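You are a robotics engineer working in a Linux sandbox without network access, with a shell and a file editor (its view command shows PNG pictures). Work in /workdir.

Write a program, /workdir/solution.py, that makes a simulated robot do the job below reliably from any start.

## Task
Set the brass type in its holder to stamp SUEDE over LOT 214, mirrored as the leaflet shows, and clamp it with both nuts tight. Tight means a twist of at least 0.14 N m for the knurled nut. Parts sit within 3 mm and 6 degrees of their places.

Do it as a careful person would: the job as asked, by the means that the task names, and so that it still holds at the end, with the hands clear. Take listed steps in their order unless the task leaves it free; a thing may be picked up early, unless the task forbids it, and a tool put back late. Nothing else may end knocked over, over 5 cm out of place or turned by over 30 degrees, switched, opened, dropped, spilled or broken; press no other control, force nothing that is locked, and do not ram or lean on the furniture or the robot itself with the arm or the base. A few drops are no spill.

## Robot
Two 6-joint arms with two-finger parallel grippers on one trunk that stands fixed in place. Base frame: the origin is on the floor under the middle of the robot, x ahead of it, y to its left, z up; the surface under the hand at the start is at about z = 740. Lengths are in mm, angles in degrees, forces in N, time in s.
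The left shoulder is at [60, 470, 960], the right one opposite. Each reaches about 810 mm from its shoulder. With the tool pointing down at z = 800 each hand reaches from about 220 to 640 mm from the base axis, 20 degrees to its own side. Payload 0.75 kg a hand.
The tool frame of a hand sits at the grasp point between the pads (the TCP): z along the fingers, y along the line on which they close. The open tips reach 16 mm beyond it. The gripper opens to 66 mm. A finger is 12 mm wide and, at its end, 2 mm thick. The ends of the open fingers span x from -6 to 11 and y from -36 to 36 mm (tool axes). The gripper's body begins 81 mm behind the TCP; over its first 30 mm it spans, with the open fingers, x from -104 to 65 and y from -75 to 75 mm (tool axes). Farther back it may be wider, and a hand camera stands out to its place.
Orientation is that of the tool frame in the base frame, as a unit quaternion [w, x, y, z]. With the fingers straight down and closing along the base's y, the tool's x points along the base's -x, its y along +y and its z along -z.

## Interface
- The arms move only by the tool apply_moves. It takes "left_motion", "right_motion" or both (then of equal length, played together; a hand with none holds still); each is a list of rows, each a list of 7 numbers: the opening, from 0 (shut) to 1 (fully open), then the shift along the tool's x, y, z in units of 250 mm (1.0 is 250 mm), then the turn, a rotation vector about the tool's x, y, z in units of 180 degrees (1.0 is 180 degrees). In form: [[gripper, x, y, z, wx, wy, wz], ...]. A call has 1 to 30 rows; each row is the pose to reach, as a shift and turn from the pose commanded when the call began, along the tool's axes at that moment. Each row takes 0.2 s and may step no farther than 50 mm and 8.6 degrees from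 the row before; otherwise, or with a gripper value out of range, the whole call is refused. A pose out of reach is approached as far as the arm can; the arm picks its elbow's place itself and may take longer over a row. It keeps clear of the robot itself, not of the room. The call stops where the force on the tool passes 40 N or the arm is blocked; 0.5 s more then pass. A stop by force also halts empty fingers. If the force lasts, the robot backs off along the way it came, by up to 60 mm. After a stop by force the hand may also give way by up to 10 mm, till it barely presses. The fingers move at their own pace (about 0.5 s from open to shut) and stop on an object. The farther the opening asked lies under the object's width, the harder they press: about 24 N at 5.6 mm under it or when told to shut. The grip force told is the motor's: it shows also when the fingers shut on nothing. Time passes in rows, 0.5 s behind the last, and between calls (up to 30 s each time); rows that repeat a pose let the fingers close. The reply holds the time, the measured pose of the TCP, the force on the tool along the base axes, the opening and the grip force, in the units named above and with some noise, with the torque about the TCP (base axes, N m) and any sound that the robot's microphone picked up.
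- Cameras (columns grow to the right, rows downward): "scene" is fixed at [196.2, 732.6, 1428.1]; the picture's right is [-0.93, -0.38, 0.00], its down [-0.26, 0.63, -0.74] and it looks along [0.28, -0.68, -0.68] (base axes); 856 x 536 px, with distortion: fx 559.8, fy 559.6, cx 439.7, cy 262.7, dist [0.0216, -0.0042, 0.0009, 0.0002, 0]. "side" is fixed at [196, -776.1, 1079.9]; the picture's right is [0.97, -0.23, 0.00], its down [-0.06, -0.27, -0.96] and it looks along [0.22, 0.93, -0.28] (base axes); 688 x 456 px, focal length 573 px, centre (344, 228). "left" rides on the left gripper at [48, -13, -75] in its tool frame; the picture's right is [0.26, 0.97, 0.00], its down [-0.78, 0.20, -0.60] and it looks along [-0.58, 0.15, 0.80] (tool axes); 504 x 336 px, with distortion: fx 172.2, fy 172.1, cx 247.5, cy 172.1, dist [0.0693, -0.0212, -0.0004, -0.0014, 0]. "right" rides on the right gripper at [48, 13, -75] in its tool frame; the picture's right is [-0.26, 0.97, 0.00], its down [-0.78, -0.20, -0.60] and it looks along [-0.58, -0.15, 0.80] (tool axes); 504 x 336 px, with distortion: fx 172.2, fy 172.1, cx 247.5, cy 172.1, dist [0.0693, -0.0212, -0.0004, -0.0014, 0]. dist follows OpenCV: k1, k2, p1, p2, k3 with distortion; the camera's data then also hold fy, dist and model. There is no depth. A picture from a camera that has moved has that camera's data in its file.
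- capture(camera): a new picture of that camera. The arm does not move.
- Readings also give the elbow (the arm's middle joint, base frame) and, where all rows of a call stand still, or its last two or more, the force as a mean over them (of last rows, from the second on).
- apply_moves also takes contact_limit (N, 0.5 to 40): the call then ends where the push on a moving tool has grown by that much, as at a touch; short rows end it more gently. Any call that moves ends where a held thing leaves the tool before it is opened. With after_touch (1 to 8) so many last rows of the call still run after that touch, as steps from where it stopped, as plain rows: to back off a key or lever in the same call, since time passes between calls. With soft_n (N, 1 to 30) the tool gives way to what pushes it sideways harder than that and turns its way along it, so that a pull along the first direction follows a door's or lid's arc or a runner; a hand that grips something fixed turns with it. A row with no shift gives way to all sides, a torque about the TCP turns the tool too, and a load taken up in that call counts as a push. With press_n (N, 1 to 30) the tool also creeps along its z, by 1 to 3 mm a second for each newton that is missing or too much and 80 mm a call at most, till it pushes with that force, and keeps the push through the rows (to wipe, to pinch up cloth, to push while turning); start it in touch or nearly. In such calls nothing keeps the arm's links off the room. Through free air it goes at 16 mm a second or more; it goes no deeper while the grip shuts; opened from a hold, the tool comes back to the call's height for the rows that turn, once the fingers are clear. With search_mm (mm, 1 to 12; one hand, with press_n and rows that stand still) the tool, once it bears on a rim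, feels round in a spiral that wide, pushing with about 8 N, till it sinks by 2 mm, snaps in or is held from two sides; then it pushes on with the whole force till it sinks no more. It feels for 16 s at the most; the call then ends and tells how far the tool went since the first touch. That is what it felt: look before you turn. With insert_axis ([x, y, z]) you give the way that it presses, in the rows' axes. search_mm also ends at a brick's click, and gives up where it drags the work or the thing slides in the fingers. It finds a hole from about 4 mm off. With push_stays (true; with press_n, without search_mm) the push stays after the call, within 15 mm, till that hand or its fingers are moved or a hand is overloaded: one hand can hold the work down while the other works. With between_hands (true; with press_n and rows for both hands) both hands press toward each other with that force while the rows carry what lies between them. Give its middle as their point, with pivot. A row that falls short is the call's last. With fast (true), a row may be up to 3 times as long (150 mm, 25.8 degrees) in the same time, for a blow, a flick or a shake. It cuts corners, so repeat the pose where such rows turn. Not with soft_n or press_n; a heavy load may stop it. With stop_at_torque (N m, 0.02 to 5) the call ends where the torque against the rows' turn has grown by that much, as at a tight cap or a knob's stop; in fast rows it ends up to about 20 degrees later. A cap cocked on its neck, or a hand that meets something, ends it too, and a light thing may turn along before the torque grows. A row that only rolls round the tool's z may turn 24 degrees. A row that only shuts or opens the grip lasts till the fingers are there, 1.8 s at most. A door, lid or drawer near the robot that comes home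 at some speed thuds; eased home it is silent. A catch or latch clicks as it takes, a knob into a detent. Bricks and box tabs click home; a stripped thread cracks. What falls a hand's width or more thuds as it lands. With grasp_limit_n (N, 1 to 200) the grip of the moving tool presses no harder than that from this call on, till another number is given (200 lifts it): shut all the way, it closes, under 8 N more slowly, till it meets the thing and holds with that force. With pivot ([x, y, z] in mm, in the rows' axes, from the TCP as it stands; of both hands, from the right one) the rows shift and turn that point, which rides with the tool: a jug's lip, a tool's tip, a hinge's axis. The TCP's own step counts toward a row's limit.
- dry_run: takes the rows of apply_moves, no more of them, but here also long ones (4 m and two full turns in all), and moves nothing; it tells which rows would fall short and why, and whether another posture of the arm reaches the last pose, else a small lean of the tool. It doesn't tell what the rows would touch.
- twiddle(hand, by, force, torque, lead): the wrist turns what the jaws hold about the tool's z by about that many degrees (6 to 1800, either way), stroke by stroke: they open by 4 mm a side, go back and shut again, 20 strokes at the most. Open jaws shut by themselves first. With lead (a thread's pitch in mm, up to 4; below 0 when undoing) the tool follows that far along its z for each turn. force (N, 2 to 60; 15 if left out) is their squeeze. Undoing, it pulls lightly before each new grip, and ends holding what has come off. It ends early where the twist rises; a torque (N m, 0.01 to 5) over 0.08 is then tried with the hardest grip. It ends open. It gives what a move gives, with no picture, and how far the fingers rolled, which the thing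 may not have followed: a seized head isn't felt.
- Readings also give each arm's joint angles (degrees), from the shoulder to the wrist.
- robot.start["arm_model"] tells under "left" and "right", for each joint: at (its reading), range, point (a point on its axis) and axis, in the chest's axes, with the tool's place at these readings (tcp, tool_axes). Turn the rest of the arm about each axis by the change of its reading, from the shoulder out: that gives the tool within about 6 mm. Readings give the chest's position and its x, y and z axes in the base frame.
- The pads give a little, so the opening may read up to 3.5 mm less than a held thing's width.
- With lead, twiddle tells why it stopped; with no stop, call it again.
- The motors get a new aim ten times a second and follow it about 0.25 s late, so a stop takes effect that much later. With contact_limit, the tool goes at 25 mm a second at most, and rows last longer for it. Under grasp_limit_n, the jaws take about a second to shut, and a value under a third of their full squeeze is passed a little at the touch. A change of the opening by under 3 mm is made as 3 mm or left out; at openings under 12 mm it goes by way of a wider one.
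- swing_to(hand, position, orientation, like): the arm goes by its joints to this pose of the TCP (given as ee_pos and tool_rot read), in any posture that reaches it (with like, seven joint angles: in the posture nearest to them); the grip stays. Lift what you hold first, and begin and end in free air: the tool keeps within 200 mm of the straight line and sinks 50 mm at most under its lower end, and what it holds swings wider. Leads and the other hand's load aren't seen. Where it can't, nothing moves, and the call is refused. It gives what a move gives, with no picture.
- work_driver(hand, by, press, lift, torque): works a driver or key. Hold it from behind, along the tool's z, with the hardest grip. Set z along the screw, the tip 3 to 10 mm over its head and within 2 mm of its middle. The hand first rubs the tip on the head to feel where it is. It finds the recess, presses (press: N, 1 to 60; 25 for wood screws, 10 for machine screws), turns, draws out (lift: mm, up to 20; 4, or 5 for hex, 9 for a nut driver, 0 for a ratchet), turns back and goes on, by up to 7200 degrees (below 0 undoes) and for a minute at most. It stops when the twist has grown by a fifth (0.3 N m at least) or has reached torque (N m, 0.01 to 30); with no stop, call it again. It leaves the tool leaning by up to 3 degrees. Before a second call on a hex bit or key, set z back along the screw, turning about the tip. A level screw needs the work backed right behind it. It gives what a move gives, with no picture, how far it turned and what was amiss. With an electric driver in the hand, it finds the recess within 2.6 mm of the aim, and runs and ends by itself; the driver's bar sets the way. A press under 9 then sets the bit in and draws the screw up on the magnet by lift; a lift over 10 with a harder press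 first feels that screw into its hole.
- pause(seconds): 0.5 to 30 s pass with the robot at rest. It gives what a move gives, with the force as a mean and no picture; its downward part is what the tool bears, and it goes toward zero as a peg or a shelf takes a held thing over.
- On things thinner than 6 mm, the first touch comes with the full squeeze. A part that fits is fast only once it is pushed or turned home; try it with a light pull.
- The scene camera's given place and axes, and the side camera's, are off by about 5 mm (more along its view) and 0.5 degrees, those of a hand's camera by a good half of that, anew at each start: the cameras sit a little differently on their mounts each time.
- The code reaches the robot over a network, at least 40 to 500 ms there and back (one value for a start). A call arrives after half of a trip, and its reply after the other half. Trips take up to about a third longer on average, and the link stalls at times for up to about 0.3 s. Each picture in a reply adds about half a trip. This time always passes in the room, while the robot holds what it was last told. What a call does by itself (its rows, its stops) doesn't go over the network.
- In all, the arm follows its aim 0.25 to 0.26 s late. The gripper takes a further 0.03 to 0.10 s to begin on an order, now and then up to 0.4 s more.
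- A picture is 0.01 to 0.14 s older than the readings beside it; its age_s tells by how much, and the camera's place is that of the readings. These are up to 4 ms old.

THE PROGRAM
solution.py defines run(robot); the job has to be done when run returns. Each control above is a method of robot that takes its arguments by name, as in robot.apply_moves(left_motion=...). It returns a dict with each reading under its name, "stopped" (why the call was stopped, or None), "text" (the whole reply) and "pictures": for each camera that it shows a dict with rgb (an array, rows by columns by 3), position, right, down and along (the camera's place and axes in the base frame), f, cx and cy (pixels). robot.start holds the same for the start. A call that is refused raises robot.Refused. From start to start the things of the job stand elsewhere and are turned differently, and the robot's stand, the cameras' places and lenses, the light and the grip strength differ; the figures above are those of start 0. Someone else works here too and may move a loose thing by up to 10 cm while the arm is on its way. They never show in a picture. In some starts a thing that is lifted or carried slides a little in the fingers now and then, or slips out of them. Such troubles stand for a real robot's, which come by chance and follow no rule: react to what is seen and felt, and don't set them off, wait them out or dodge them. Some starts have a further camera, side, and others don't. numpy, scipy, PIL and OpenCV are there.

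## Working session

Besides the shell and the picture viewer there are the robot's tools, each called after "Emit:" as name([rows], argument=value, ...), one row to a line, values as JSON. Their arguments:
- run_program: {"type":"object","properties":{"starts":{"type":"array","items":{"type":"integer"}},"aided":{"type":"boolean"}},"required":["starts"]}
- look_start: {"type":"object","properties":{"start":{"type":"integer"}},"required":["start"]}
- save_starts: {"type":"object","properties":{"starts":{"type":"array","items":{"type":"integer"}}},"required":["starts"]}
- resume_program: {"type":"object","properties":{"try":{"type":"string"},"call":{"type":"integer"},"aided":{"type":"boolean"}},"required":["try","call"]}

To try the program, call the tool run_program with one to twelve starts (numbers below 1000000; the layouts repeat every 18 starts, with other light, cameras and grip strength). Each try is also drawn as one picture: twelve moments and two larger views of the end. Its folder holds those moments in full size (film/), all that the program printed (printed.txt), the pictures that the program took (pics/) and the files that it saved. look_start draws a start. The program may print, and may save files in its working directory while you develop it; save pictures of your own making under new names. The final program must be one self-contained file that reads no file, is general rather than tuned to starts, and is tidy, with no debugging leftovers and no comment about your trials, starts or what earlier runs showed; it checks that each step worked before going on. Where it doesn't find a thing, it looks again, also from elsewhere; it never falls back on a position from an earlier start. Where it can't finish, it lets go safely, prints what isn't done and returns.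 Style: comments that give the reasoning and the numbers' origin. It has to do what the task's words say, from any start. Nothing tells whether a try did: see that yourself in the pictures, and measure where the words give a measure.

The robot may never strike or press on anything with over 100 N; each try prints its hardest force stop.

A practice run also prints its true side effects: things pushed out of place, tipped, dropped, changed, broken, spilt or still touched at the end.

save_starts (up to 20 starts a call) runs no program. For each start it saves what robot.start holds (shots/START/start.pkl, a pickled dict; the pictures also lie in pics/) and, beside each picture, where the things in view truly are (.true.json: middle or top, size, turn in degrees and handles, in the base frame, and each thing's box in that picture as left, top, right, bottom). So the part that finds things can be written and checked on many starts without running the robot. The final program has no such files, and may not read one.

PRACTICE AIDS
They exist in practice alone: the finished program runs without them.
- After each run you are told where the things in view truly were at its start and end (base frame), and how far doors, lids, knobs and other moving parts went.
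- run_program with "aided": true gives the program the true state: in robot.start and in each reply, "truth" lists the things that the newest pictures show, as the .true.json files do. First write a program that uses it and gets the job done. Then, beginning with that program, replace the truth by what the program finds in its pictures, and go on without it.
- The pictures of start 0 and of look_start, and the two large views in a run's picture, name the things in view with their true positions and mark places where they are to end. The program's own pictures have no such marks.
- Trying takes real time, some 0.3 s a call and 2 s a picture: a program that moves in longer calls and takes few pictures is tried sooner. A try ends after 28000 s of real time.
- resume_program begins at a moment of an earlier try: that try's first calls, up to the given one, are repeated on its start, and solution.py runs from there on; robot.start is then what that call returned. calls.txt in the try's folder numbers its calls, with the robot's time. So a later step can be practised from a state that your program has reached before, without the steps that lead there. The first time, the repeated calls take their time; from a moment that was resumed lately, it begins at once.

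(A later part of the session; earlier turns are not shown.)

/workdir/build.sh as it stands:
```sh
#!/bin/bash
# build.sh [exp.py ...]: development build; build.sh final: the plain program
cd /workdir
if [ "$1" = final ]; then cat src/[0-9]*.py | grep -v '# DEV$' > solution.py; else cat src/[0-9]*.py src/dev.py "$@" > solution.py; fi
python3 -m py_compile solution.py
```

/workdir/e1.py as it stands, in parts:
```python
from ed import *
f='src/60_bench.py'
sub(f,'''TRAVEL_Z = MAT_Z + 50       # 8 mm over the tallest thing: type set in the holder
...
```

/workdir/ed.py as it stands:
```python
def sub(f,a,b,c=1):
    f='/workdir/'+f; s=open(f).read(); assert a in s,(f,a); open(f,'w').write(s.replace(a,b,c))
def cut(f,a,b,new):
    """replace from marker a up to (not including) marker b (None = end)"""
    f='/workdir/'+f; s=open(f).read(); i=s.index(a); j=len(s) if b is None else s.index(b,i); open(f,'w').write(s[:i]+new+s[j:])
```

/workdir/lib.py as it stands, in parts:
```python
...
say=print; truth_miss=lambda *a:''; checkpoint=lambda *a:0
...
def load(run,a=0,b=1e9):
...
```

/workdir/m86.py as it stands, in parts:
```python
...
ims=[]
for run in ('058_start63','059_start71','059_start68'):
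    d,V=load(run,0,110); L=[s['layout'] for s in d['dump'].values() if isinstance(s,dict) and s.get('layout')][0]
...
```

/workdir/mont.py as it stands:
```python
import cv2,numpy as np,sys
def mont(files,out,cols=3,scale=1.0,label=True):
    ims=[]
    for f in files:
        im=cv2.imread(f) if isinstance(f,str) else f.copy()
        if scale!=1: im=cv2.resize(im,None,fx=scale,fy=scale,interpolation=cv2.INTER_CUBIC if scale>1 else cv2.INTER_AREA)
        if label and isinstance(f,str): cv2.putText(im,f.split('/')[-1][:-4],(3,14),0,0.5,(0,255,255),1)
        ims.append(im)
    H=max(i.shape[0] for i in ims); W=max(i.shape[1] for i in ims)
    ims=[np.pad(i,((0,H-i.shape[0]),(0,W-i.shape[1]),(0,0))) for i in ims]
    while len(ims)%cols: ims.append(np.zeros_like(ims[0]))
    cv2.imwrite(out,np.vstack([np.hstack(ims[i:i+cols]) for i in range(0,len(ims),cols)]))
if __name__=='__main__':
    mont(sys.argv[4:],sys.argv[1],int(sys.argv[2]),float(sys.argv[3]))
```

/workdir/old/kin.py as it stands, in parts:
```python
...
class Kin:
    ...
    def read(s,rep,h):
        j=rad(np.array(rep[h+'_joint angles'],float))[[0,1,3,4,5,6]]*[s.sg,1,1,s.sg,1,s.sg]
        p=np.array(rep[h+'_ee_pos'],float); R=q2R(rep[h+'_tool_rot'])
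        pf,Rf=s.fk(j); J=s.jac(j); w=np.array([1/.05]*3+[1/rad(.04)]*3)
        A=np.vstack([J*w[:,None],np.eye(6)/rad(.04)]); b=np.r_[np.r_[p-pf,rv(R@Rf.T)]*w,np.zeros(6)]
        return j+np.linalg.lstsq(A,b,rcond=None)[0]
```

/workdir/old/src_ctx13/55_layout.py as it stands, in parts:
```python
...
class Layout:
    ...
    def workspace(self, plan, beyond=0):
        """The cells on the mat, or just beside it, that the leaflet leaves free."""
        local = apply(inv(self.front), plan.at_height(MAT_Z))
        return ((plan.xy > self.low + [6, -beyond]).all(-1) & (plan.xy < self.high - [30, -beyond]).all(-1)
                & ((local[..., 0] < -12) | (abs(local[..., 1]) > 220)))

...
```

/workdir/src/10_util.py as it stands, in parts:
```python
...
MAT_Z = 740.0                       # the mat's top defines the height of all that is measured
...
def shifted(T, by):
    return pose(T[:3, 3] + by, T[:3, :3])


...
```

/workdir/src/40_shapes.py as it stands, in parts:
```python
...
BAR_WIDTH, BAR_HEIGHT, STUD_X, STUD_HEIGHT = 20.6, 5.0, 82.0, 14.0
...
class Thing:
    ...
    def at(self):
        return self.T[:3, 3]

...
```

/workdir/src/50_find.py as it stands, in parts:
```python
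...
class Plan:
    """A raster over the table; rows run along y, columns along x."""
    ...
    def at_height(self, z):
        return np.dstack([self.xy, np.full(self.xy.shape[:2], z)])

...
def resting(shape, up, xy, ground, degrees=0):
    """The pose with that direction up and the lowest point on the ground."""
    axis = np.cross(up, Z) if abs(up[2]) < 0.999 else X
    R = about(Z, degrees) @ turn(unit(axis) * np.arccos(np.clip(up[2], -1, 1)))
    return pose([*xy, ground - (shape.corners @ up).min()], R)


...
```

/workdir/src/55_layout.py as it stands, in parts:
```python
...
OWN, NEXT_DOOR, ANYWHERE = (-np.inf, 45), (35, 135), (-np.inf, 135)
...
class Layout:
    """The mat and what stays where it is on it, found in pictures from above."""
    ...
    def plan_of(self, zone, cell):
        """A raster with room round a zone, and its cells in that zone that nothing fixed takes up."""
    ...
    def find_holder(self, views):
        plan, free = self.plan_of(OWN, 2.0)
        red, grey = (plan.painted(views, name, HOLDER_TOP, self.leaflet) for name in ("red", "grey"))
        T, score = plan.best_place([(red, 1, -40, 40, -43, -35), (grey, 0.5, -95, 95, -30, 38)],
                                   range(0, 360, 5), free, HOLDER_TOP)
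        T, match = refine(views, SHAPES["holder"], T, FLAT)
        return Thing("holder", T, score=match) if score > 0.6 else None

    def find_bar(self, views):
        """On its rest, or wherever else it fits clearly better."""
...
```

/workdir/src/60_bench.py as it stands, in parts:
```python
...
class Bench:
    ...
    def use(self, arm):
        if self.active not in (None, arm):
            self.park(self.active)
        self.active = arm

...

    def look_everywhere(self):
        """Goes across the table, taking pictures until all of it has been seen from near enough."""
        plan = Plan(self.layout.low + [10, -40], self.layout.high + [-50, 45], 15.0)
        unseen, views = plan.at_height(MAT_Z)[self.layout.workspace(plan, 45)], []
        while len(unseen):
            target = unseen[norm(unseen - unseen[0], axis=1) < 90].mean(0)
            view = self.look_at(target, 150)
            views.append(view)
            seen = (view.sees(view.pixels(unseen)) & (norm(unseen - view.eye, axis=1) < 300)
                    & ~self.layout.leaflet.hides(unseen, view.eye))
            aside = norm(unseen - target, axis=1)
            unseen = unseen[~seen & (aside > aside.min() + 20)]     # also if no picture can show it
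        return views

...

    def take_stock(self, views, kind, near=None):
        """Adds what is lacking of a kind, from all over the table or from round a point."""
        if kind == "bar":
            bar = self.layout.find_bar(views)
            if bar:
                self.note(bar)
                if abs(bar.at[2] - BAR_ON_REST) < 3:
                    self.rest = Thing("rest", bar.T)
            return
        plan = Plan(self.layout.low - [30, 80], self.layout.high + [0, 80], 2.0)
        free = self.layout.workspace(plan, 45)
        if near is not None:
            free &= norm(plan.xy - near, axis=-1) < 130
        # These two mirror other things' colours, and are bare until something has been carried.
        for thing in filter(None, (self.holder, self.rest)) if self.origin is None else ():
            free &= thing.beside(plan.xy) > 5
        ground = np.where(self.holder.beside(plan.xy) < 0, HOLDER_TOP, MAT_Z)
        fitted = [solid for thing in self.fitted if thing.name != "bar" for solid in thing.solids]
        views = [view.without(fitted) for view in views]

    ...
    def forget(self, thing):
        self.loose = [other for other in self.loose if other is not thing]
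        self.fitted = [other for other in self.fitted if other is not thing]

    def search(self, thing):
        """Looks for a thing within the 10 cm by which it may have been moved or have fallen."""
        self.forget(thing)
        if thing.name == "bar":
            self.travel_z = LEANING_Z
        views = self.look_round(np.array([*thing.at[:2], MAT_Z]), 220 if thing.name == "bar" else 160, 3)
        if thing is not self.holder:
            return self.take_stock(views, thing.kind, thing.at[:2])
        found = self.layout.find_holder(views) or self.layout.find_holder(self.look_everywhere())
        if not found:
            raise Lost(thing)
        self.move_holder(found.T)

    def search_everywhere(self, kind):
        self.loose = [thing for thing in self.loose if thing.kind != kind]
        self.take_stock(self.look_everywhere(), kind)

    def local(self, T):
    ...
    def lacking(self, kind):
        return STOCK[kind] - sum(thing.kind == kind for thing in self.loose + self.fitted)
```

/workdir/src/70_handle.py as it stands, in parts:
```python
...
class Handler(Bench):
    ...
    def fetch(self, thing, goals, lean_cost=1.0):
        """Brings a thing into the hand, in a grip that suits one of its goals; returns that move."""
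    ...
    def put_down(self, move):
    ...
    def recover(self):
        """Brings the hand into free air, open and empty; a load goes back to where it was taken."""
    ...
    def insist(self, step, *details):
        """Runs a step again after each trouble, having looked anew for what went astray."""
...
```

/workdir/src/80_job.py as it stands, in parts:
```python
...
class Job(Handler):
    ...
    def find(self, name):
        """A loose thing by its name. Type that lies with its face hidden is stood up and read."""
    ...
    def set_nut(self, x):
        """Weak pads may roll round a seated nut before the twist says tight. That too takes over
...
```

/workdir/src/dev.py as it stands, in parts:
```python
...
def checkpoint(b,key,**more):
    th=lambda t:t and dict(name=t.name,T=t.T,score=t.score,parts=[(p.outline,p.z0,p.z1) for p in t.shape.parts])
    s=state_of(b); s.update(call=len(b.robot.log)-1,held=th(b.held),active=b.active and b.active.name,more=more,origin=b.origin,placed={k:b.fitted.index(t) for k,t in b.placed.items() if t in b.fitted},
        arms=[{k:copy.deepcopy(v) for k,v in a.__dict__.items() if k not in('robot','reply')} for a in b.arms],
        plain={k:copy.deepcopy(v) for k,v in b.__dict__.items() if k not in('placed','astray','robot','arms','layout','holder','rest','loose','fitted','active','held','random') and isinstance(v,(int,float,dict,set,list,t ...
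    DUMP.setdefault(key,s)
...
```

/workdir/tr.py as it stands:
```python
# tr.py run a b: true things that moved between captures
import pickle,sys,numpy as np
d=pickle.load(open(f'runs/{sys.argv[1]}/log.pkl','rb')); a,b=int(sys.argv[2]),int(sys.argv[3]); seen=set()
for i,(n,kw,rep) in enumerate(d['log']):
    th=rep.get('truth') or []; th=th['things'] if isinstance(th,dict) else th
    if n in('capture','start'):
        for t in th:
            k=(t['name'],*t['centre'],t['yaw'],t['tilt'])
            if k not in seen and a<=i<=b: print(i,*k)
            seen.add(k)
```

```bash
cd /workdir && python3 - <<'E'
from ed import *
sub('src/55_layout.py','''        plan, free = self.plan_of(OWN, 2.0)
        red, grey''','''        plan, free = self.plan_of((-np.inf, 0), 2.0)
        red, grey''')
cut('src/60_bench.py','''    def look_everywhere(self):''','''        while len(unseen):''','''    def look_everywhere(self, zone=OWN):
        """Goes across a zone, taking pictures until all of it has been seen from near enough."""
        plan, free = self.layout.plan_of(zone, 15.0)
        unseen, views = plan.at_height(MAT_Z)[free], []
''')
sub('src/60_bench.py','''    def take_stock(self, views, kind, near=None):
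        """Adds what is lacking of a kind, from all over the table or from round a point."""''','''    def take_stock(self, views, kind, zone=OWN, near=None):
        """Adds what is lacking of a kind, from all over a zone or from round a point in it."""''')
sub('src/60_bench.py','''        plan = Plan(self.layout.low - [30, 80], self.layout.high + [0, 80], 2.0)
        free = self.layout.workspace(plan, 45)
''','''        plan, free = self.layout.plan_of(zone, 2.0)
''')
sub('src/60_bench.py','self.take_stock(views, thing.kind, thing.at[:2])','self.take_stock(views, thing.kind, ANYWHERE, thing.at[:2])')
sub('src/60_bench.py','''        self.take_stock(self.look_everywhere(), kind)
''','''        for zone in (OWN, NEXT_DOOR):
            if self.lacking(kind) > 0:
                self.take_stock(self.look_everywhere(zone), kind, zone)
''')
E
sed -n 250,266p src/60_bench.py; sed -n 312,385p src/60_bench.py; cat exp30.py mkres.py
```

```text
    def look_everywhere(self, zone=OWN):
        """Goes across a zone, taking pictures until all of it has been seen from near enough."""
        plan, free = self.layout.plan_of(zone, 15.0)
        unseen, views = plan.at_height(MAT_Z)[free], []
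        while len(unseen):
            target = unseen[norm(unseen - unseen[0], axis=1) < 90].mean(0)
            view = self.look_at(target, 150)
            views.append(view)
            seen = (view.sees(view.pixels(unseen)) & (norm(unseen - view.eye, axis=1) < 300)
                    & ~self.layout.leaflet.hides(unseen, view.eye))
            aside = norm(unseen - target, axis=1)
            unseen = unseen[~seen & (aside > aside.min() + 20)]     # also if no picture can show it
        return views

    def agree(self, first, second):
        """The grid repeats every 50 mm: shifts the right arm's frame to where both see the same."""
        eyes = np.array([view.eye[:2] for view in first + second]).mean(0)
        if alike and len(alike) >= (2 if thing.name in ("E", "nut") else 1):
            self.loose.remove(min(alike, key=lambda other: norm(other.at - thing.at)))
        self.loose.append(thing)

    def take_stock(self, views, kind, zone=OWN, near=None):
        """Adds what is lacking of a kind, from all over a zone or from round a point in it."""
        if kind == "bar":
            bar = self.layout.find_bar(views)
            if bar:
                self.note(bar)
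                if abs(bar.at[2] - BAR_ON_REST) < 3:
                    self.rest = Thing("rest", bar.T)
            return
        plan, free = self.layout.plan_of(zone, 2.0)
        if near is not None:
            free &= norm(plan.xy - near, axis=-1) < 130
        # These two mirror other things' colours, and are bare until something has been carried.
        for thing in filter(None, (self.holder, self.rest)) if self.origin is None else ():
            free &= thing.beside(plan.xy) > 5
        ground = np.where(self.holder.beside(plan.xy) < 0, HOLDER_TOP, MAT_Z)
        fitted = [solid for thing in self.fitted if thing.name != "bar" for solid in thing.solids]
        views = [view.without(fitted) for view in views]

        def painted(material, z):
            return plan.painted(views, material, ground + z, self.layout.leaflet)

        if kind == "type":
            spots = plan.spots([(painted("gold", 12) + painted("brass", 12)) / 2], free, 0.1)
        elif kind == "nut":
            spots = plan.spots([painted("steel", z) for z in (7, 17)], free, 0.15)
        else:
            spots = plan.spots([painted("grey", z) for z in (9, 20, 30)], free, 0.06)
        spots = [xy for xy in spots if self.unclaimed(xy)][:self.lacking(kind) + 7]
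        if near is not None:
            spots.insert(3, near)
        for xy in spots if kind == "type" else []:
            close = sorted(views, key=lambda view: norm(view.eye - [*xy, MAT_Z]))
            close = [view for view in close if view.sees(view.pixels([[*xy, MAT_Z + 20]]))[0]][:4]
            thing = close and self.unclaimed(xy) and self.read_upright(close, xy)
            if thing:
                self.note(thing)
        doubtful = []
        for xy in spots:
            thing = self.lacking(kind) > 0 and self.unclaimed(xy) and self.inspect(kind, xy)
            say('  spot', kind, xy, thing and (thing.name, thing.at, round(tilt(thing.T)), round(thing.score, 2)))  # DEV
            if thing:
                (self.note if thing.score > SURE else doubtful.append)(thing)
        for thing in sorted(doubtful, key=lambda thing: -thing.score):
            if self.lacking(kind) > 0 and self.unclaimed(thing.at[:2]):
                self.note(thing)

    def forget(self, thing):
        self.loose = [other for other in self.loose if other is not thing]
        self.fitted = [other for other in self.fitted if other is not thing]

    def search(self, thing):
        """Looks for a thing within the 10 cm by which it may have been moved or have fallen."""
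        self.forget(thing)
        if thing.name == "bar":
            self.travel_z = LEANING_Z
        views = self.look_round(np.array([*thing.at[:2], MAT_Z]), 220 if thing.name == "bar" else 160, 3)
        if thing is not self.holder:
            return self.take_stock(views, thing.kind, ANYWHERE, thing.at[:2])
        found = self.layout.find_holder(views) or self.layout.find_holder(self.look_everywhere())
        if not found:
            raise Lost(thing)
        self.move_holder(found.T)

    def search_everywhere(self, kind):
        self.loose = [thing for thing in self.loose if thing.kind != kind]
        for zone in (OWN, NEXT_DOOR):
            if self.lacking(kind) > 0:
                self.take_stock(self.look_everywhere(zone), kind, zone)

def main(spy):
    b=restore(spy,STATE)
    for a in b.arms:
        if a is b.active: a.resync()
    steps=[("setting the type", b.set_type),("laying on the bar", lambda: b.insist(b.set_bar)),
           ("tightening the first nut", lambda: b.set_nut(STUD_X)),("tightening the second nut", lambda: b.set_nut(-STUD_X))]
    for name,f in steps[FIRST:LAST]:
        say('STEP',name); checkpoint(b,name); f()
    b.insist(b.stand_back)
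# mkres.py RUN key -> res.py with the embedded checkpoint
exec(open('/workdir/lib.py').read()); import base64,zlib
d,V=load(sys.argv[1],0,0); s=d['dump'][sys.argv[2]]
if isinstance(s,tuple):
    call,st,name,cmd,H=s; b=bench_of(dict(d,dump=dict(state=st)))
    for a in b.arms:
        a.take(d['log'][call][2]); a.forget_command()
        if a.name==name:
            v=[v for v in V if v.call<=call][-1]; a.command=cmd; a.opening=0; a.drift=(v.T@inv(a.camera)-a.tool_at(v.q))[:3,3]
    for a,bi in zip(b.arms,st['bias']): a.bias=bi
    s=dict(st,call=call,held=dict(name='nut',T=H,score=1),active=name,more={},arms=[{k:v for k,v in a.__dict__.items() if k not in('robot','reply')} for a in b.arms])
open('res.py','w').write(f"import base64,zlib\nSTATE=pickle.loads(zlib.decompress(base64.b64decode({base64.b64encode(zlib.compress(pickle.dumps(s)))!r})))\n"); print('call',s['call'])
```

```bash
cd /workdir && cat > exp40.py <<'E'

def main(spy):
    """puts things onto the neighbours' mats, forgets or misremembers them, then does the job"""
    b=Job(spy); b.insist(b.survey); (x0,y0),(x1,y1)=b.layout.low,b.layout.high
    k=int(round((y0+420)/100))%3
    plans=[[('S',210,y0-84,1),('U',90,y1+70,1),('spacer',290,y1+90,0),('nut',140,y0-54,0),('nut',60,y1+120,1)],
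           [('D',60,y0-72,0),('L',280,y1+60,1),('spacer',95,y1+60,1),('nut',195,y0-59,1),('nut',300,y1+100,0)],
           [('O',350,y0-90,1),('T',60,y1+120,0),('spacer',220,y0-60,1),('nut',225,y0-85,0),('nut',104,y1+60,1)]][k]
    moved=[]
    for name,x,y,near in plans:
        try:
            t=[t for t in b.loose if t.name==name and t not in [m[0] for m in moved]]
            t=t[0] if t else b.find(name)
            goals=[resting(t.shape,Z,[x0+x,y],MAT_Z,a) for a in range(0,360,30)]
            t=b.put_down(b.fetch(t,goals)); moved.append((t,near)); say('PLACED',name,t.at-[x0,y0 if y<y0 else y1,0])
        except Trouble as e:
            say('PLACING FAILED',name,e); b.recover()
    for t,near in moved:
        if near: t.T=shifted(t.T,[-25,-85*np.sign(t.at[1]-b.layout.middle[1]),0])
        else: b.forget(t)
    b.use(None)
    steps=[("setting the type", b.set_type),("laying on the bar", lambda: b.insist(b.set_bar)),
           ("tightening the first nut", lambda: b.set_nut(STUD_X)),("tightening the second nut", lambda: b.set_nut(-STUD_X))]
    for name,f in steps:
        say('STEP',name); checkpoint(b,name)
        try: f()
        except Trouble as e: say('FAILED',name,e); b.recover()
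    b.insist(b.stand_back)
E
./build.sh exp40.py && python3 - <<'E'
exec(open('/workdir/lib.py').read())
d,V=load('058_start63',0,42); t=time.time(); L=Layout(V); print(L.low,L.high,time.time()-t)
t=time.time(); print(L.find_holder(V).T[:3,3],L.find_bar(V).T[:3,3],time.time()-t, d['dump']['setting the type']['holder']['T'][:3,3])
ims=[255*L.plan_of(z,2.)[1].astype(np.uint8)[...,None].repeat(3,2) for z in (OWN,NEXT_DOOR,ANYWHERE)]; mont(ims,'o.png',3,.6)
E
```

```text
[ 242.39 -318.8 ] [712.39 419.2 ] 3.8530313968658447
[354.33  56.01 763.49] [536.2   42.74 758.22] 6.708543300628662 [354.33  56.02 763.49]
```

Emit:
run_program(starts=[126,127,140], aided=true)

```text
start 126: the program ran to its end; ended at 2951 s after 1270 calls; force stops 0; side effects: none; picture: runs/061_start126/film.png
truly, at the start (base frame, mm): type holder middle [375.0, 50.0, 759.0], turned -8.0 degrees; brass type middle [342.0, -41.0, 753.0], turned 138.0 degrees; brass type middle [538.0, 245.0, 753.0], turned 177.0 degrees; brass type middle [587.0, -142.0, 753.0], turned -11.0 degrees; brass type middle [541.0, 339.0, 753.0], turned -7.0 degrees; brass type middle [281.0, 394.0, 753.0], turned -89.0 degrees; brass type middle [315.0, -152.0, 753.0], turned -3.0 degrees; brass type middle [329.0, 293.0, 753.0], turned 4.0 degrees; brass type middle [521.0, -95.0, 753.0], turned -120.0 degrees; spacer block middle [484.0, 307.0, 750.0], turned -131.0 degrees; brass type middle [308.0, 201.0, 753.0], turned -166.0 degrees; brass type middle [512.0, -155.0, 753.0], turned 16.0 degrees; brass type middle [363.0, 155.0, 753.0], turned 41.0 degrees; clamp bar middle [535.0, 70.0, 758.0], turned -90.0 degrees; knurled nut middle [467.0, 413.0, 751.0], turned -118.0 degrees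; knurled nut middle [388.0, -304.0, 744.0], turned 95.0 degrees
truly, at the end (base frame, mm): type holder middle [376.0, 50.0, 759.0], turned -8.0 degrees; brass type middle [420.0, 66.0, 769.0], turned -8.0 degrees; brass type middle [400.0, 69.0, 769.0], turned -8.0 degrees; brass type middle [339.0, 78.0, 769.0], turned -8.0 degrees; brass type middle [359.0, 74.0, 769.0], turned -8.0 degrees; brass type middle [380.0, 72.0, 769.0], turned -8.0 degrees; brass type middle [417.0, 27.0, 769.0], turned -8.0 degrees; brass type middle [401.0, 29.0, 769.0], turned -8.0 degrees; brass type middle [384.0, 32.0, 769.0], turned -8.0 degrees; spacer block middle [372.0, 34.0, 766.0], turned -8.0 degrees; brass type middle [359.0, 35.0, 769.0], turned -8.0 degrees; brass type middle [346.0, 37.0, 769.0], turned -8.0 degrees; brass type middle [332.0, 39.0, 769.0], turned -8.0 degrees; clamp bar middle [376.0, 53.0, 767.0], turned -8.0 degrees; knurled nut middle [295.0, 64.0, 774.0], turned -82.0 degrees; knurled nut middle [457.0, 41.0, 774.0], turned 177.0 degrees

start 127: the program ran to its end; ended at 5434 s after 2600 calls; force stops 0; side effects: none; picture: runs/061_start127/film.png
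truly, at the start (base frame, mm): type holder middle [413.0, 146.0, 759.0], turned 159.0 degrees; brass type middle [568.0, -106.0, 753.0], turned -123.0 degrees; brass type middle [350.0, 294.0, 753.0], turned -82.0 degrees; brass type middle [375.0, -48.0, 753.0], turned 168.0 degrees; brass type middle [445.0, 261.0, 753.0], turned 60.0 degrees; brass type middle [467.0, -14.0, 763.0], turned 96.0 degrees; brass type middle [418.0, -17.0, 763.0], turned 76.0 degrees; brass type middle [662.0, 388.0, 753.0], turned -100.0 degrees; brass type middle [549.0, 19.0, 748.0], turned 2.0 degrees; spacer block middle [581.0, 354.0, 750.0], turned -103.0 degrees; brass type middle [417.0, 539.0, 748.0], turned 150.0 degrees; brass type middle [568.0, -32.0, 753.0], turned -7.0 degrees; brass type middle [553.0, 307.0, 753.0], turned -31.0 degrees; clamp bar middle [576.0, 160.0, 758.0], turned -84.0 degrees; knurled nut middle [367.0, 413.0, 744.0], turned -78.0 degrees; knurled nut middle [351.0, -139.0, 744.0], turned 171.0 degrees
truly, at the end (base frame, mm): type holder middle [413.0, 145.0, 759.0], turned 159.0 degrees; brass type middle [366.0, 139.0, 769.0], turned 159.0 degrees; brass type middle [386.0, 132.0, 769.0], turned 159.0 degrees; brass type middle [405.0, 125.0, 769.0], turned 159.0 degrees; brass type middle [424.0, 117.0, 769.0], turned 159.0 degrees; brass type middle [444.0, 109.0, 769.0], turned 160.0 degrees; brass type middle [378.0, 176.0, 769.0], turned 159.0 degrees; brass type middle [410.0, 164.0, 769.0], turned 159.0 degrees; spacer block middle [530.0, -255.0, 750.0], turned 180.0 degrees; brass type middle [443.0, -61.0, 763.0], turned 89.0 degrees; brass type middle [567.0, -33.0, 753.0], turned -4.0 degrees; brass type middle [553.0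, 307.0, 753.0], turned -31.0 degrees; clamp bar middle [413.0, 143.0, 767.0], turned -21.0 degrees; knurled nut middle [336.0, 172.0, 774.0], turned -94.0 degrees; knurled nut middle [489.0, 113.0, 774.0], turned 91.0 degrees; green swatch middle [372.0, -355.0, 758.0], turned -90.0 degrees

start 140: the program ran to its end; ended at 2491 s after 1224 calls; force stops 0; side effects: none; picture: runs/061_start140/film.png
truly, at the start (base frame, mm): type holder middle [409.0, -38.0, 759.0], turned -91.0 degrees; brass type middle [292.0, -188.0, 753.0], turned -152.0 degrees; brass type middle [297.0, 238.0, 753.0], turned -111.0 degrees; brass type middle [489.0, 30.0, 753.0], turned -175.0 degrees; brass type middle [523.0, 167.0, 753.0], turned -25.0 degrees; brass type middle [489.0, 100.0, 753.0], turned 53.0 degrees; brass type middle [293.0, -254.0, 753.0], turned 36.0 degrees; brass type middle [308.0, 294.0, 753.0], turned -110.0 degrees; brass type middle [513.0, -249.0, 753.0], turned -175.0 degrees; spacer block middle [282.0, 53.0, 750.0], turned -127.0 degrees; brass type middle [429.0, 199.0, 763.0], turned 97.0 degrees; brass type middle [632.0, -244.0, 753.0], turned -154.0 degrees; brass type middle [306.0, -55.0, 753.0], turned -47.0 degrees; clamp bar middle [535.0, -30.0, 758.0], turned -90.0 degrees; knurled nut middle [510.0, 227.0, 744.0], turned 137.0 degrees; knurled nut middle [296.0, -360.0, 744.0], turned 129.0 degrees
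truly, at the end (base frame, mm): type holder middle [407.0, -39.0, 759.0], turned -92.0 degrees; brass type middle [393.0, -188.0, 763.0], turned 1.0 degrees; brass type middle [368.0, 478.0, 753.0], turned 19.0 degrees; brass type middle [489.0, 30.0, 753.0], turned -175.0 degrees; brass type middle [523.0, 167.0, 753.0], turned -25.0 degrees; brass type middle [489.0, 100.0, 753.0], turned 53.0 degrees; brass type middle [293.0, -254.0, 753.0], turned 36.0 degrees; brass type middle [308.0, 294.0, 753.0], turned -110.0 degrees; brass type middle [513.0, -249.0, 753.0], turned -175.0 degrees; spacer block middle [552.0, 429.0, 750.0], turned 120.0 degrees; brass type middle [429.0, 199.0, 763.0], turned 97.0 degrees; brass type middle [632.0, -244.0, 753.0], turned -154.0 degrees; brass type middle [306.0, -55.0, 753.0], turned -47.0 degrees; clamp bar middle [411.0, -40.0, 767.0], turned -92.0 degrees; knurled nut middle [413.0, 43.0, 774.0], turned -55.0 degrees; knurled nut middle [407.0, -121.0, 774.0], turned 80.0 degrees
```

```bash
cd /workdir; for s in 126 127 140; do echo == $s; grep -E "PLAC|FAILED|TROUBLE|STEP|EXC|Trace" runs/061_start$s/say.txt | cut -c1-170; done
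```

```text
== 126
[108 293s] PLACED D [ 58.24 -71.76 753.01]
[126 338s] PLACED L [283.02  61.04 753.  ]
[171 443s] PLACED spacer [ 93.36  59.59 750.  ]
[187 483s] PLACED nut [192.91 -60.01 744.49]
[203 521s] PLACED nut [301.22  99.77 744.5 ]
[204 525s] STEP setting the type
[265 671s] TROUBLE the E is not where it was expected
[582 1453s] TROUBLE the spacer is not where it was expected
[697 1724s] STEP laying on the bar
[734 1823s] STEP tightening the first nut
[734 1823s] TROUBLE the nut cannot be taken where it lies
[954 2276s] STEP tightening the second nut
== 127
[114 265s] PLACED O [349.4  -90.68 753.  ]
[120 282s] PLACING FAILED T the type is not where it was expected
[157 365s] PLACED spacer [218.36 -58.03 750.  ]
[171 391s] PLACED nut [224.95 -86.1  744.5 ]
[187 425s] PLACING FAILED nut the nut is not where it was expected
[190 430s] STEP setting the type
[343 742s] TROUBLE the O is not where it was expected
[392 852s] TROUBLE the type is not where it was expected
[414 897s] TROUBLE the left arm was stopped: stopped in row 6 (left hand): the held thing left the tool; the commanded pose is now the measured one
[436 946s] TROUBLE the left arm was stopped: stopped in row 6 (left hand): the held thing left the tool; the commanded pose is now the measured one
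[468 1014s] TROUBLE the type is not where it was expected
[544 1168s] TROUBLE the spacer is not where it was expected
[780 1707s] TROUBLE no spacer was found
[955 2091s] TROUBLE no spacer was found
[1107 2425s] TROUBLE no spacer was found
[1283 2819s] TROUBLE no spacer was found
[1460 3202s] TROUBLE no spacer was found
[1621 3566s] TROUBLE no spacer was found
[1790 3927s] TROUBLE no spacer was found
[1790 3927s] FAILED setting the type no spacer was found
[1792 3930s] STEP laying on the bar
[1830 4014s] TROUBLE the bar is not where it was expected
[1889 4148s] TROUBLE the holder is not where it was expected
[1950 4258s] TROUBLE the bar is not where it was expected
[1969 4298s] TROUBLE the bar is not where it was expected
[1987 4333s] TROUBLE the bar is not where it was expected
[2006 4367s] TROUBLE the bar is not where it was expected
[2025 4408s] TROUBLE the bar is not where it was expected
[2068 4492s] STEP tightening the first nut
[2071 4504s] TROUBLE the nut is not where it was expected
[2300 4862s] STEP tightening the second nut
== 140
[123 292s] PLACED S [212.12 -84.51 753.  ]
[139 329s] PLACED U [ 86.19  69.96 753.01]
[154 362s] PLACED spacer [290.68  89.99 750.  ]
[183 435s] PLACED nut [140.54 -55.57 744.5 ]
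[215 528s] PLACED nut [ 59.81 120.07 744.5 ]
[216 532s] STEP setting the type
[218 536s] TROUBLE the S is not where it was expected
[251 603s] TROUBLE the U is not where it was expected
[261 622s] TROUBLE the U is not where it was expected
[350 813s] TROUBLE no U was found
[442 993s] TROUBLE no U was found
[509 1125s] TROUBLE no U was found
[574 1249s] TROUBLE no U was found
[628 1353s] TROUBLE no U was found
[682 1458s] TROUBLE no U was found
[682 1458s] FAILED setting the type no U was found
[684 1461s] STEP laying on the bar
[722 1557s] STEP tightening the first nut
[725 1570s] TROUBLE the nut is not where it was expected
[948 1935s] STEP tightening the second nut
```

```bash
cd /workdir && awk -F'[][ ]' '$2>=216 && $2<=275' runs/061_start140/say.txt | cut -c1-170; python3 tr.py 061_start140 130 300 | grep -i brass; echo; awk -F'[][ ]' '$2>=734 && $2<=790' runs/061_start126/say.txt | cut -c1-150 | head -30;  awk -F'[][ ]' '$2>=954 && $2<=1075' runs/061_start126/say.txt | cut -c1-150 | head -30
```

```text
[216 532s] STEP setting the type
[216 532s] PIECE S
[218 536s]   confirm S [-0.22 -9.67  0.  ] 0.32 False true[45.78 46.86  9.  ] yaw 67 tilt 0/0
[218 536s] TROUBLE the S is not where it was expected
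[226 549s]   spot type [ 453.45 -502.42] False
[226 549s]   spot type [ 361.45 -402.42] False
[226 549s]   spot type [ 430.57 -417.93] False
[226 549s] PIECE S
[228 557s]   confirm S [0.85 0.02 0.  ] 0.95 True true[ 0.83  0.23 -0.06] yaw -2 tilt 0/0
[231 564s]   grasp S right lean 0 width 16.0 gap 15.4 final True [0.39 0.18 1.18]
[232 564s]   load S [-1.17 -0.   -0.03] [ 0.04  0.06 -0.06] 0.51 gap 15.4 true[ 0.97  0.55 -0.49] yaw -1 tilt 0/0
[236 574s]   slide [-0.26  0.65 -0.15  0.65  6.45  0.28] 0.65
[236 574s]   load S [-0.08 -0.04 -0.03] [ 0.03  0.02 -0.13] 0.65 gap 15.0 true[-0.13 -0.73 -0.71] yaw -1 tilt 0/0
[236 574s]   holder [ 0.16 -0.25] 0.06 0.65 [True]
[238 576s]   slide [0.01 0.67 0.07 0.67 6.55 0.3 ] 0.68
[238 576s]   load S [ 0.08  0.   -0.03] [-0.11 -0.01  0.05] 0.68 gap 15.0 true[ 0.21 -0.39 -0.86] yaw -1 tilt 0/0
[238 576s]   holder [-0.03  0.02] 0.03 0.61 [True]
[240 580s]   over [-5.67 -0.57  9.73] down [-8.56 -0.11  6.48] trim [0. 0. 0.]
[242 584s]   over [-5.36  0.38  9.32] down [-7.29 -0.12  6.74] trim [0. 0. 0.]
[244 588s]   over [-6.23 -0.87  9.62] down [-7.58 -0.16  3.05] trim [0. 0. 0.]
[245 590s]   slid [-1.2  -0.32 -0.16]
[248 594s]   holder [0.09 0.07] -0.02 0.63 [True]
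[248 594s]   seated S [-0.56  0.2  -0.  ] 0.3 -0.0 0.6 0.96 1
[248 594s] PIECE U
[251 603s]   confirm U [8.15 4.38 0.  ] 0.4 False true[23.22 34.38  0.01] yaw -48 tilt 0/0
[251 603s] TROUBLE the U is not where it was expected
[259 615s]   spot type [331.45 385.58] False
[259 615s]   spot type [303.45 433.58] False
[259 615s]   spot type [335.45 223.58] False
[259 615s]   spot type [304.64 304.54] False
[259 615s] PIECE U
[261 622s]   confirm U [ -0.32 -10.44   0.  ] 0.36 False true[ 27.39 -60.47   8.9 ] yaw 33 tilt 0/0
[261 622s] TROUBLE the U is not where it was expected
130 brass type 298.0 237.0 753.0 -110.0 0
134 brass type 351.0 409.0 808.0 30.0 0
139 brass type 349.0 409.0 753.0 30.0 0
232 brass type 475.0 -484.0 753.0 59.0 0
236 brass type 430.0 -73.0 807.0 -90.0 0
238 brass type 433.0 -74.0 782.0 -90.0 0
248 brass type 431.0 -79.0 769.0 -90.0 0
261 brass type 368.0 478.0 753.0 19.0 0

[734 1823s]   bar [ 82.69  -0.46   2.61 -81.31  -0.45   2.6 ] 0.44 true[ 0.35 -0.47 -0.66] yaw -0 tilt 0/0
[734 1823s]   holder [ 0.39 -0.12] 0.06 0.57 [True, True, True, True]
[734 1823s] STEP tightening the first nut
[734 1823s] TROUBLE the nut cannot be taken where it lies
[750 1875s]   spot nut [ 437.35 -376.81] ('nut', array([ 436.42, -376.78,  744.49]), 0, np.float64(0.56))
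[758 1893s]   spot nut [ 413.35 -414.81] None
[768 1920s]   spot nut [ 457.35 -246.81] None
[776 1942s]   spot nut [ 411.26 -291.81] None
[779 1963s]   confirm nut [-0.03  0.96 -0.01] 0.61 True true[0.25 0.4  0.49] yaw 12 tilt 0/0
[783 1974s]   grasp nut right lean 0 width 22.0 gap 20.8 final False [-0.43  0.82  0.03]
[784 1974s]   load nut [-0.35  0.03  0.04] [ 0.03  0.01 -0.  ] 0.56 gap 20.8 true[-0.52  0.53  1.36] yaw 12 tilt 0/0
[788 1986s]   slide [0.06 0.46 0.93 0.45 8.   0.28] 0.46
[788 1986s]   load nut [-0.15 -0.01  0.02] [-0.02  0.01  0.  ] 0.46 gap 20.8 true[-0.3  -0.18  0.51] yaw 12 tilt 0/0
[954 2276s] STEP tightening the second nut
[1014 2425s]   spot nut [411.35 -10.81] None
[1022 2442s]   spot nut [433.35  45.19] None
[1031 2466s]   spot nut [281.35  15.19] None
[1040 2491s]   spot nut [463.35  -6.81] None
[1049 2517s]   spot nut [287.35  63.19] None
[1057 2542s]   spot nut [589.35 313.19] None
[1066 2570s]   spot nut [463.35  43.19] None
[1074 2588s]   spot nut [335.35  83.19] None
```

```bash
cd /workdir && awk -F'[][ ]' '($2>=110 && $2<=126) || ($2>=171 && $2<=190) || ($2>=340 && $2<=480)' runs/061_start127/say.txt | grep -v "slide\|holder\|slant" | cut -c1-150; python3 tr.py 061_start127 100 560 | grep -v "76[6-9].0\|holder" | awk '{print}' | tail -50
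```

```text
[114 265s]   confirm O [-2.14 -2.16 -0.  ] 0.93 True true[ 0.12  0.42 -0.  ] yaw 2 tilt 0/0
[114 265s] PLACED O [349.4  -90.68 753.  ]
[117 275s]   confirm type [-0.15 -0.23 -0.  ] 0.84 True true[ 0.01 -0.02 -0.67] yaw -62 tilt 91/90
[120 282s]   grasp type left lean 24 width 16.0 gap 0.0 final True [-0.82 -0.16 -0.04]
[120 282s] PLACING FAILED T the type is not where it was expected
[126 291s]   confirm spacer [-0.02 -0.01  0.  ] 0.74 True true[-0.5   0.3  -0.03] yaw -0 tilt 0/0
[171 391s]   confirm nut [-0.51  0.54 -0.  ] 0.65 True true[-0.33  0.01  0.5 ] yaw 60 tilt 0/0
[171 391s] PLACED nut [224.95 -86.1  744.5 ]
[174 403s]   confirm nut [-0.3   0.18 -0.  ] 0.64 True true[-0.11  0.48  0.47] yaw -27 tilt 0/0
[177 410s]   grasp nut left lean 0 width 22.0 gap 20.8 final True [-0.21  1.16  0.82]
[178 410s]   load nut [-0.16  0.01  0.01] [ 0.02 -0.03  0.  ] 0.59 gap 20.8 true[-0.2   0.06  0.62] yaw -28 tilt 0/0
[181 417s]   load nut [-0.17  0.03  0.01] [0.05 0.02 0.  ] 0.5 gap 20.8 true[-0.36  1.1   0.21] yaw -27 tilt 0/0
[187 425s]   confirm nut [-0.42  1.39  0.  ] 0.19 False true[ -1.73 -12.79  -5.5 ] yaw 85 tilt 0/90
[187 425s] PLACING FAILED nut the nut is not where it was expected
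[190 430s] STEP setting the type
[190 430s] PIECE S
[340 732s]   seated L [ 0.11 -0.72  0.23] 1.9 -1.3 0.71 0.98 1
[340 732s] PIECE O
[343 742s]   confirm O [  2.91 -10.46   0.  ] 0.44 False true[-21.96  74.96  -0.  ] yaw -4 tilt 0/0
[343 742s] TROUBLE the O is not where it was expected
[352 759s]   spot type [ 640.74 -306.78] False
[352 759s]   spot type [ 522.74 -288.78] False
[352 759s]   spot type [ 508.74 -156.78] False
[352 759s]   spot type [ 617.15 -222.46] False
[352 759s]   spot type [ 510.74 -182.78] False
[352 759s] PIECE O
[355 768s]   confirm O [-0.39  0.43 -0.  ] 0.97 True true[0.02 0.51 0.03] yaw 1 tilt 0/0
[358 775s]   grasp O right lean 23 width 16.0 gap 15.2 final False [0.72 0.12 0.32]
[359 775s]   load O [ 0.98  0.04 -0.01] [ 0.19 -0.    0.09] 0.87 gap 15.2 true[ 0.18  0.35 -0.1 ] yaw 0 tilt 0/0
[362 782s]   load O [-0.03 -0.01 -0.01] [ 0.05 -0.05  0.01] 0.83 gap 15.2 true[ 0.1   0.65 -0.36] yaw 0 tilt 0/0
[367 789s]   confirm O [ 0.21 -0.33  0.  ] 0.97 True true[-0.4 -0.   0. ] yaw -0 tilt 0/0
[372 808s]   confirm O [-0.02  0.07  0.  ] 0.96 True true[-0.43  0.06  0.  ] yaw 1 tilt 0/0
[375 815s]   grasp O left lean 0 width 16.0 gap 15.2 final True [ 1.06  0.31 -0.44]
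[376 815s]   load O [-0.19 -0.02  0.02] [-0.    0.03 -0.05] 0.73 gap 15.2 true[-0.07  0.5   0.23] yaw 1 tilt 0/0
[379 821s]   load O [-0.05 -0.03  0.02] [-0.02  0.04 -0.06] 0.64 gap 15.2 true[-0.38  0.2   0.36] yaw -0 tilt 0/0
[381 824s]   load O [ 0.08 -0.   -0.  ] [-0.    0.08 -0.05] 0.68 gap 15.2 true[-0.12  0.04  0.45] yaw -0 tilt 0/0
[384 831s]   over [-5.64 -0.11 10.12] down [-5.51 -0.25  1.89] trim [ 0.48 -0.1  -0.02]
[385 832s]   slid [ 0.19 -1.12 -0.02]
[388 836s]   seated O [ 0.02 -0.77  0.35] 0.8 1.2 0.66 0.96 1
[388 836s] PIECE T
[392 852s]   confirm type [ 7.97 -6.52 -0.  ] 0.16 False true[ 19.98 -67.54  -0.67] yaw 0 tilt 92/90
[392 852s] TROUBLE the type is not where it was expected
[406 878s]   spot type [384.74 577.22] ('type', array([387.72, 580.01, 748.31]), 90, np.float64(0.5))
[406 878s]   spot type [399.03 519.09] False
[406 878s] PIECE T
[409 887s]   confirm type [-1.47 -0.12 -0.02] 0.63 True true[-0.77 -0.23  0.3 ] yaw -2 tilt 91/90
[412 894s]   grasp type left lean 1 width 25.7 gap 25.1 final False [-0.69 -0.11  0.84]
[413 894s]   load type [ 0.66 -0.04  0.06] [ 0.   -0.06 -0.16] 0.54 gap 25.1 true[-0.93  0.71 -0.25] yaw -23 tilt 91/90
[414 897s] TROUBLE the left arm was stopped: stopped in row 6 (left hand): the held thing left the tool; the commanded pose is now the measured one
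[429 925s]   spot type [376.74 573.22] ('type', array([375.13, 575.65, 747.29]), 90, np.float64(0.64))
[429 925s]   spot type [412.74 597.22] False
[429 925s]   spot type [476.74 505.22] False
[429 925s]   spot type [386.7  579.18] False
[429 925s]   spot type [408.74 499.22] False
[429 925s] PIECE T
[431 935s]   confirm type [-0.41 -0.28  0.05] 0.73 True true[-0.44 -0.52 -0.55] yaw -2 tilt 91/90
[434 942s]   grasp type left lean 25 width 18.694749211790224 gap 16.4 final False [ 1.05  0.49 -0.12]
[436 946s] TROUBLE the left arm was stopped: stopped in row 6 (left hand): the held thing left the tool; the commanded pose is now the measured one
[452 979s]   spot type [520.74  -0.78] ('type', array([523.23,  -1.27, 747.42]), 90, np.float64(0.53))
[452 979s]   spot type [517.47  44.88] False
[452 979s] PIECE T
[455 989s]   confirm type [-0.36  0.64  0.01] 0.8 True true[-0.26  1.17 -0.7 ] yaw 1 tilt 90/90
[458 996s]   grasp type left lean 15 width 16.0 gap 14.9 final True [-1.05 -0.33  0.19]
[459 996s]   load type [-0.46  0.02  0.02] [-0.03 -0.03  0.07] 0.52 gap 14.9 true[-0.71  1.11 -0.51] yaw -29 tilt 89/90
[463 1007s]   load type [-0.28  0.01 -0.01] [-0.02  0.05  0.04] 0.75 gap 14.9 true[-0.23  0.74 -0.03] yaw 1 tilt 23/23
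[468 1014s]   confirm type [-0.28 -0.68  0.01] 0.83 False true[0.34 0.77 0.01] yaw 0 tilt 0/0
[468 1014s] TROUBLE the type is not where it was expected
[477 1033s]   spot type [424.74 -80.78] False
[477 1033s]   spot type [532.74 -44.78] False
[477 1033s]   spot type [424.65 -80.44] False
[477 1033s] PIECE T
[480 1044s]   confirm type [ 0.39 -0.02  0.06] 0.62 True true[ 0.59  0.6  -0.52] yaw -1 tilt 89/90
166 knurled nut 534.0 -280.0 800.0 -176.0 0
171 knurled nut 536.0 -283.0 744.0 -177.0 0
178 knurled nut 366.0 413.0 744.0 -77.0 0
181 knurled nut 416.0 598.0 801.0 -153.0 0
187 brass type 405.0 600.0 748.0 91.0 90
187 knurled nut 428.0 616.0 750.0 94.0 90
196 brass type 569.0 -106.0 753.0 -123.0 0
200 brass type 385.0 51.0 805.0 -151.0 0
205 brass type 386.0 53.0 753.0 -150.0 0
214 brass type 386.0 52.0 753.0 -150.0 0
217 brass type 372.0 137.0 809.0 159.0 0
219 brass type 370.0 139.0 778.0 158.0 0
231 brass type 351.0 294.0 753.0 -81.0 0
234 brass type 392.0 128.0 808.0 159.0 0
236 brass type 392.0 130.0 780.0 159.0 1
249 brass type 375.0 -48.0 753.0 169.0 0
252 brass type 413.0 122.0 808.0 159.0 1
254 brass type 412.0 122.0 779.0 159.0 0
267 brass type 446.0 260.0 753.0 61.0 0
271 brass type 431.0 114.0 809.0 159.0 0
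273 brass type 432.0 115.0 779.0 159.0 0
286 brass type 467.0 -14.0 763.0 96.0 1
290 brass type 453.0 108.0 806.0 159.0 4
292 brass type 452.0 107.0 778.0 159.0 4
303 brass type 451.0 107.0 779.0 159.0 4
328 brass type 418.0 -17.0 763.0 74.0 1
331 brass type 383.0 175.0 808.0 159.0 1
333 brass type 380.0 176.0 779.0 159.0 1
359 brass type 660.0 -289.0 753.0 151.0 0
362 brass type 384.0 53.0 807.0 -150.0 0
379 brass type 400.0 167.0 808.0 159.0 0
381 brass type 400.0 168.0 781.0 159.0 0
413 brass type 405.0 598.0 748.0 112.0 90
419 brass type 393.0 595.0 748.0 79.0 90
441 brass type 541.0 18.0 748.0 24.0 90
441 brass type 567.0 -33.0 753.0 -4.0 0
459 brass type 394.0 595.0 748.0 109.0 90
463 brass type 442.0 -66.0 810.0 89.0 23
468 brass type 442.0 -62.0 763.0 89.0 0
490 brass type 486.0 -117.0 758.0 -140.0 90
490 brass type 443.0 -62.0 763.0 89.0 0
497 brass type 486.0 -117.0 758.0 18.0 90
500 brass type 488.0 -117.0 809.0 149.0 22
500 brass type 443.0 -61.0 763.0 89.0 0
505 brass type 484.0 -112.0 763.0 150.0 0
511 brass type 484.0 -111.0 763.0 150.0 0
514 brass type 384.0 55.0 805.0 150.0 0
520 brass type 386.0 55.0 753.0 150.0 0
531 brass type 415.0 163.0 808.0 159.0 0
533 brass type 415.0 163.0 780.0 159.0 1
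```

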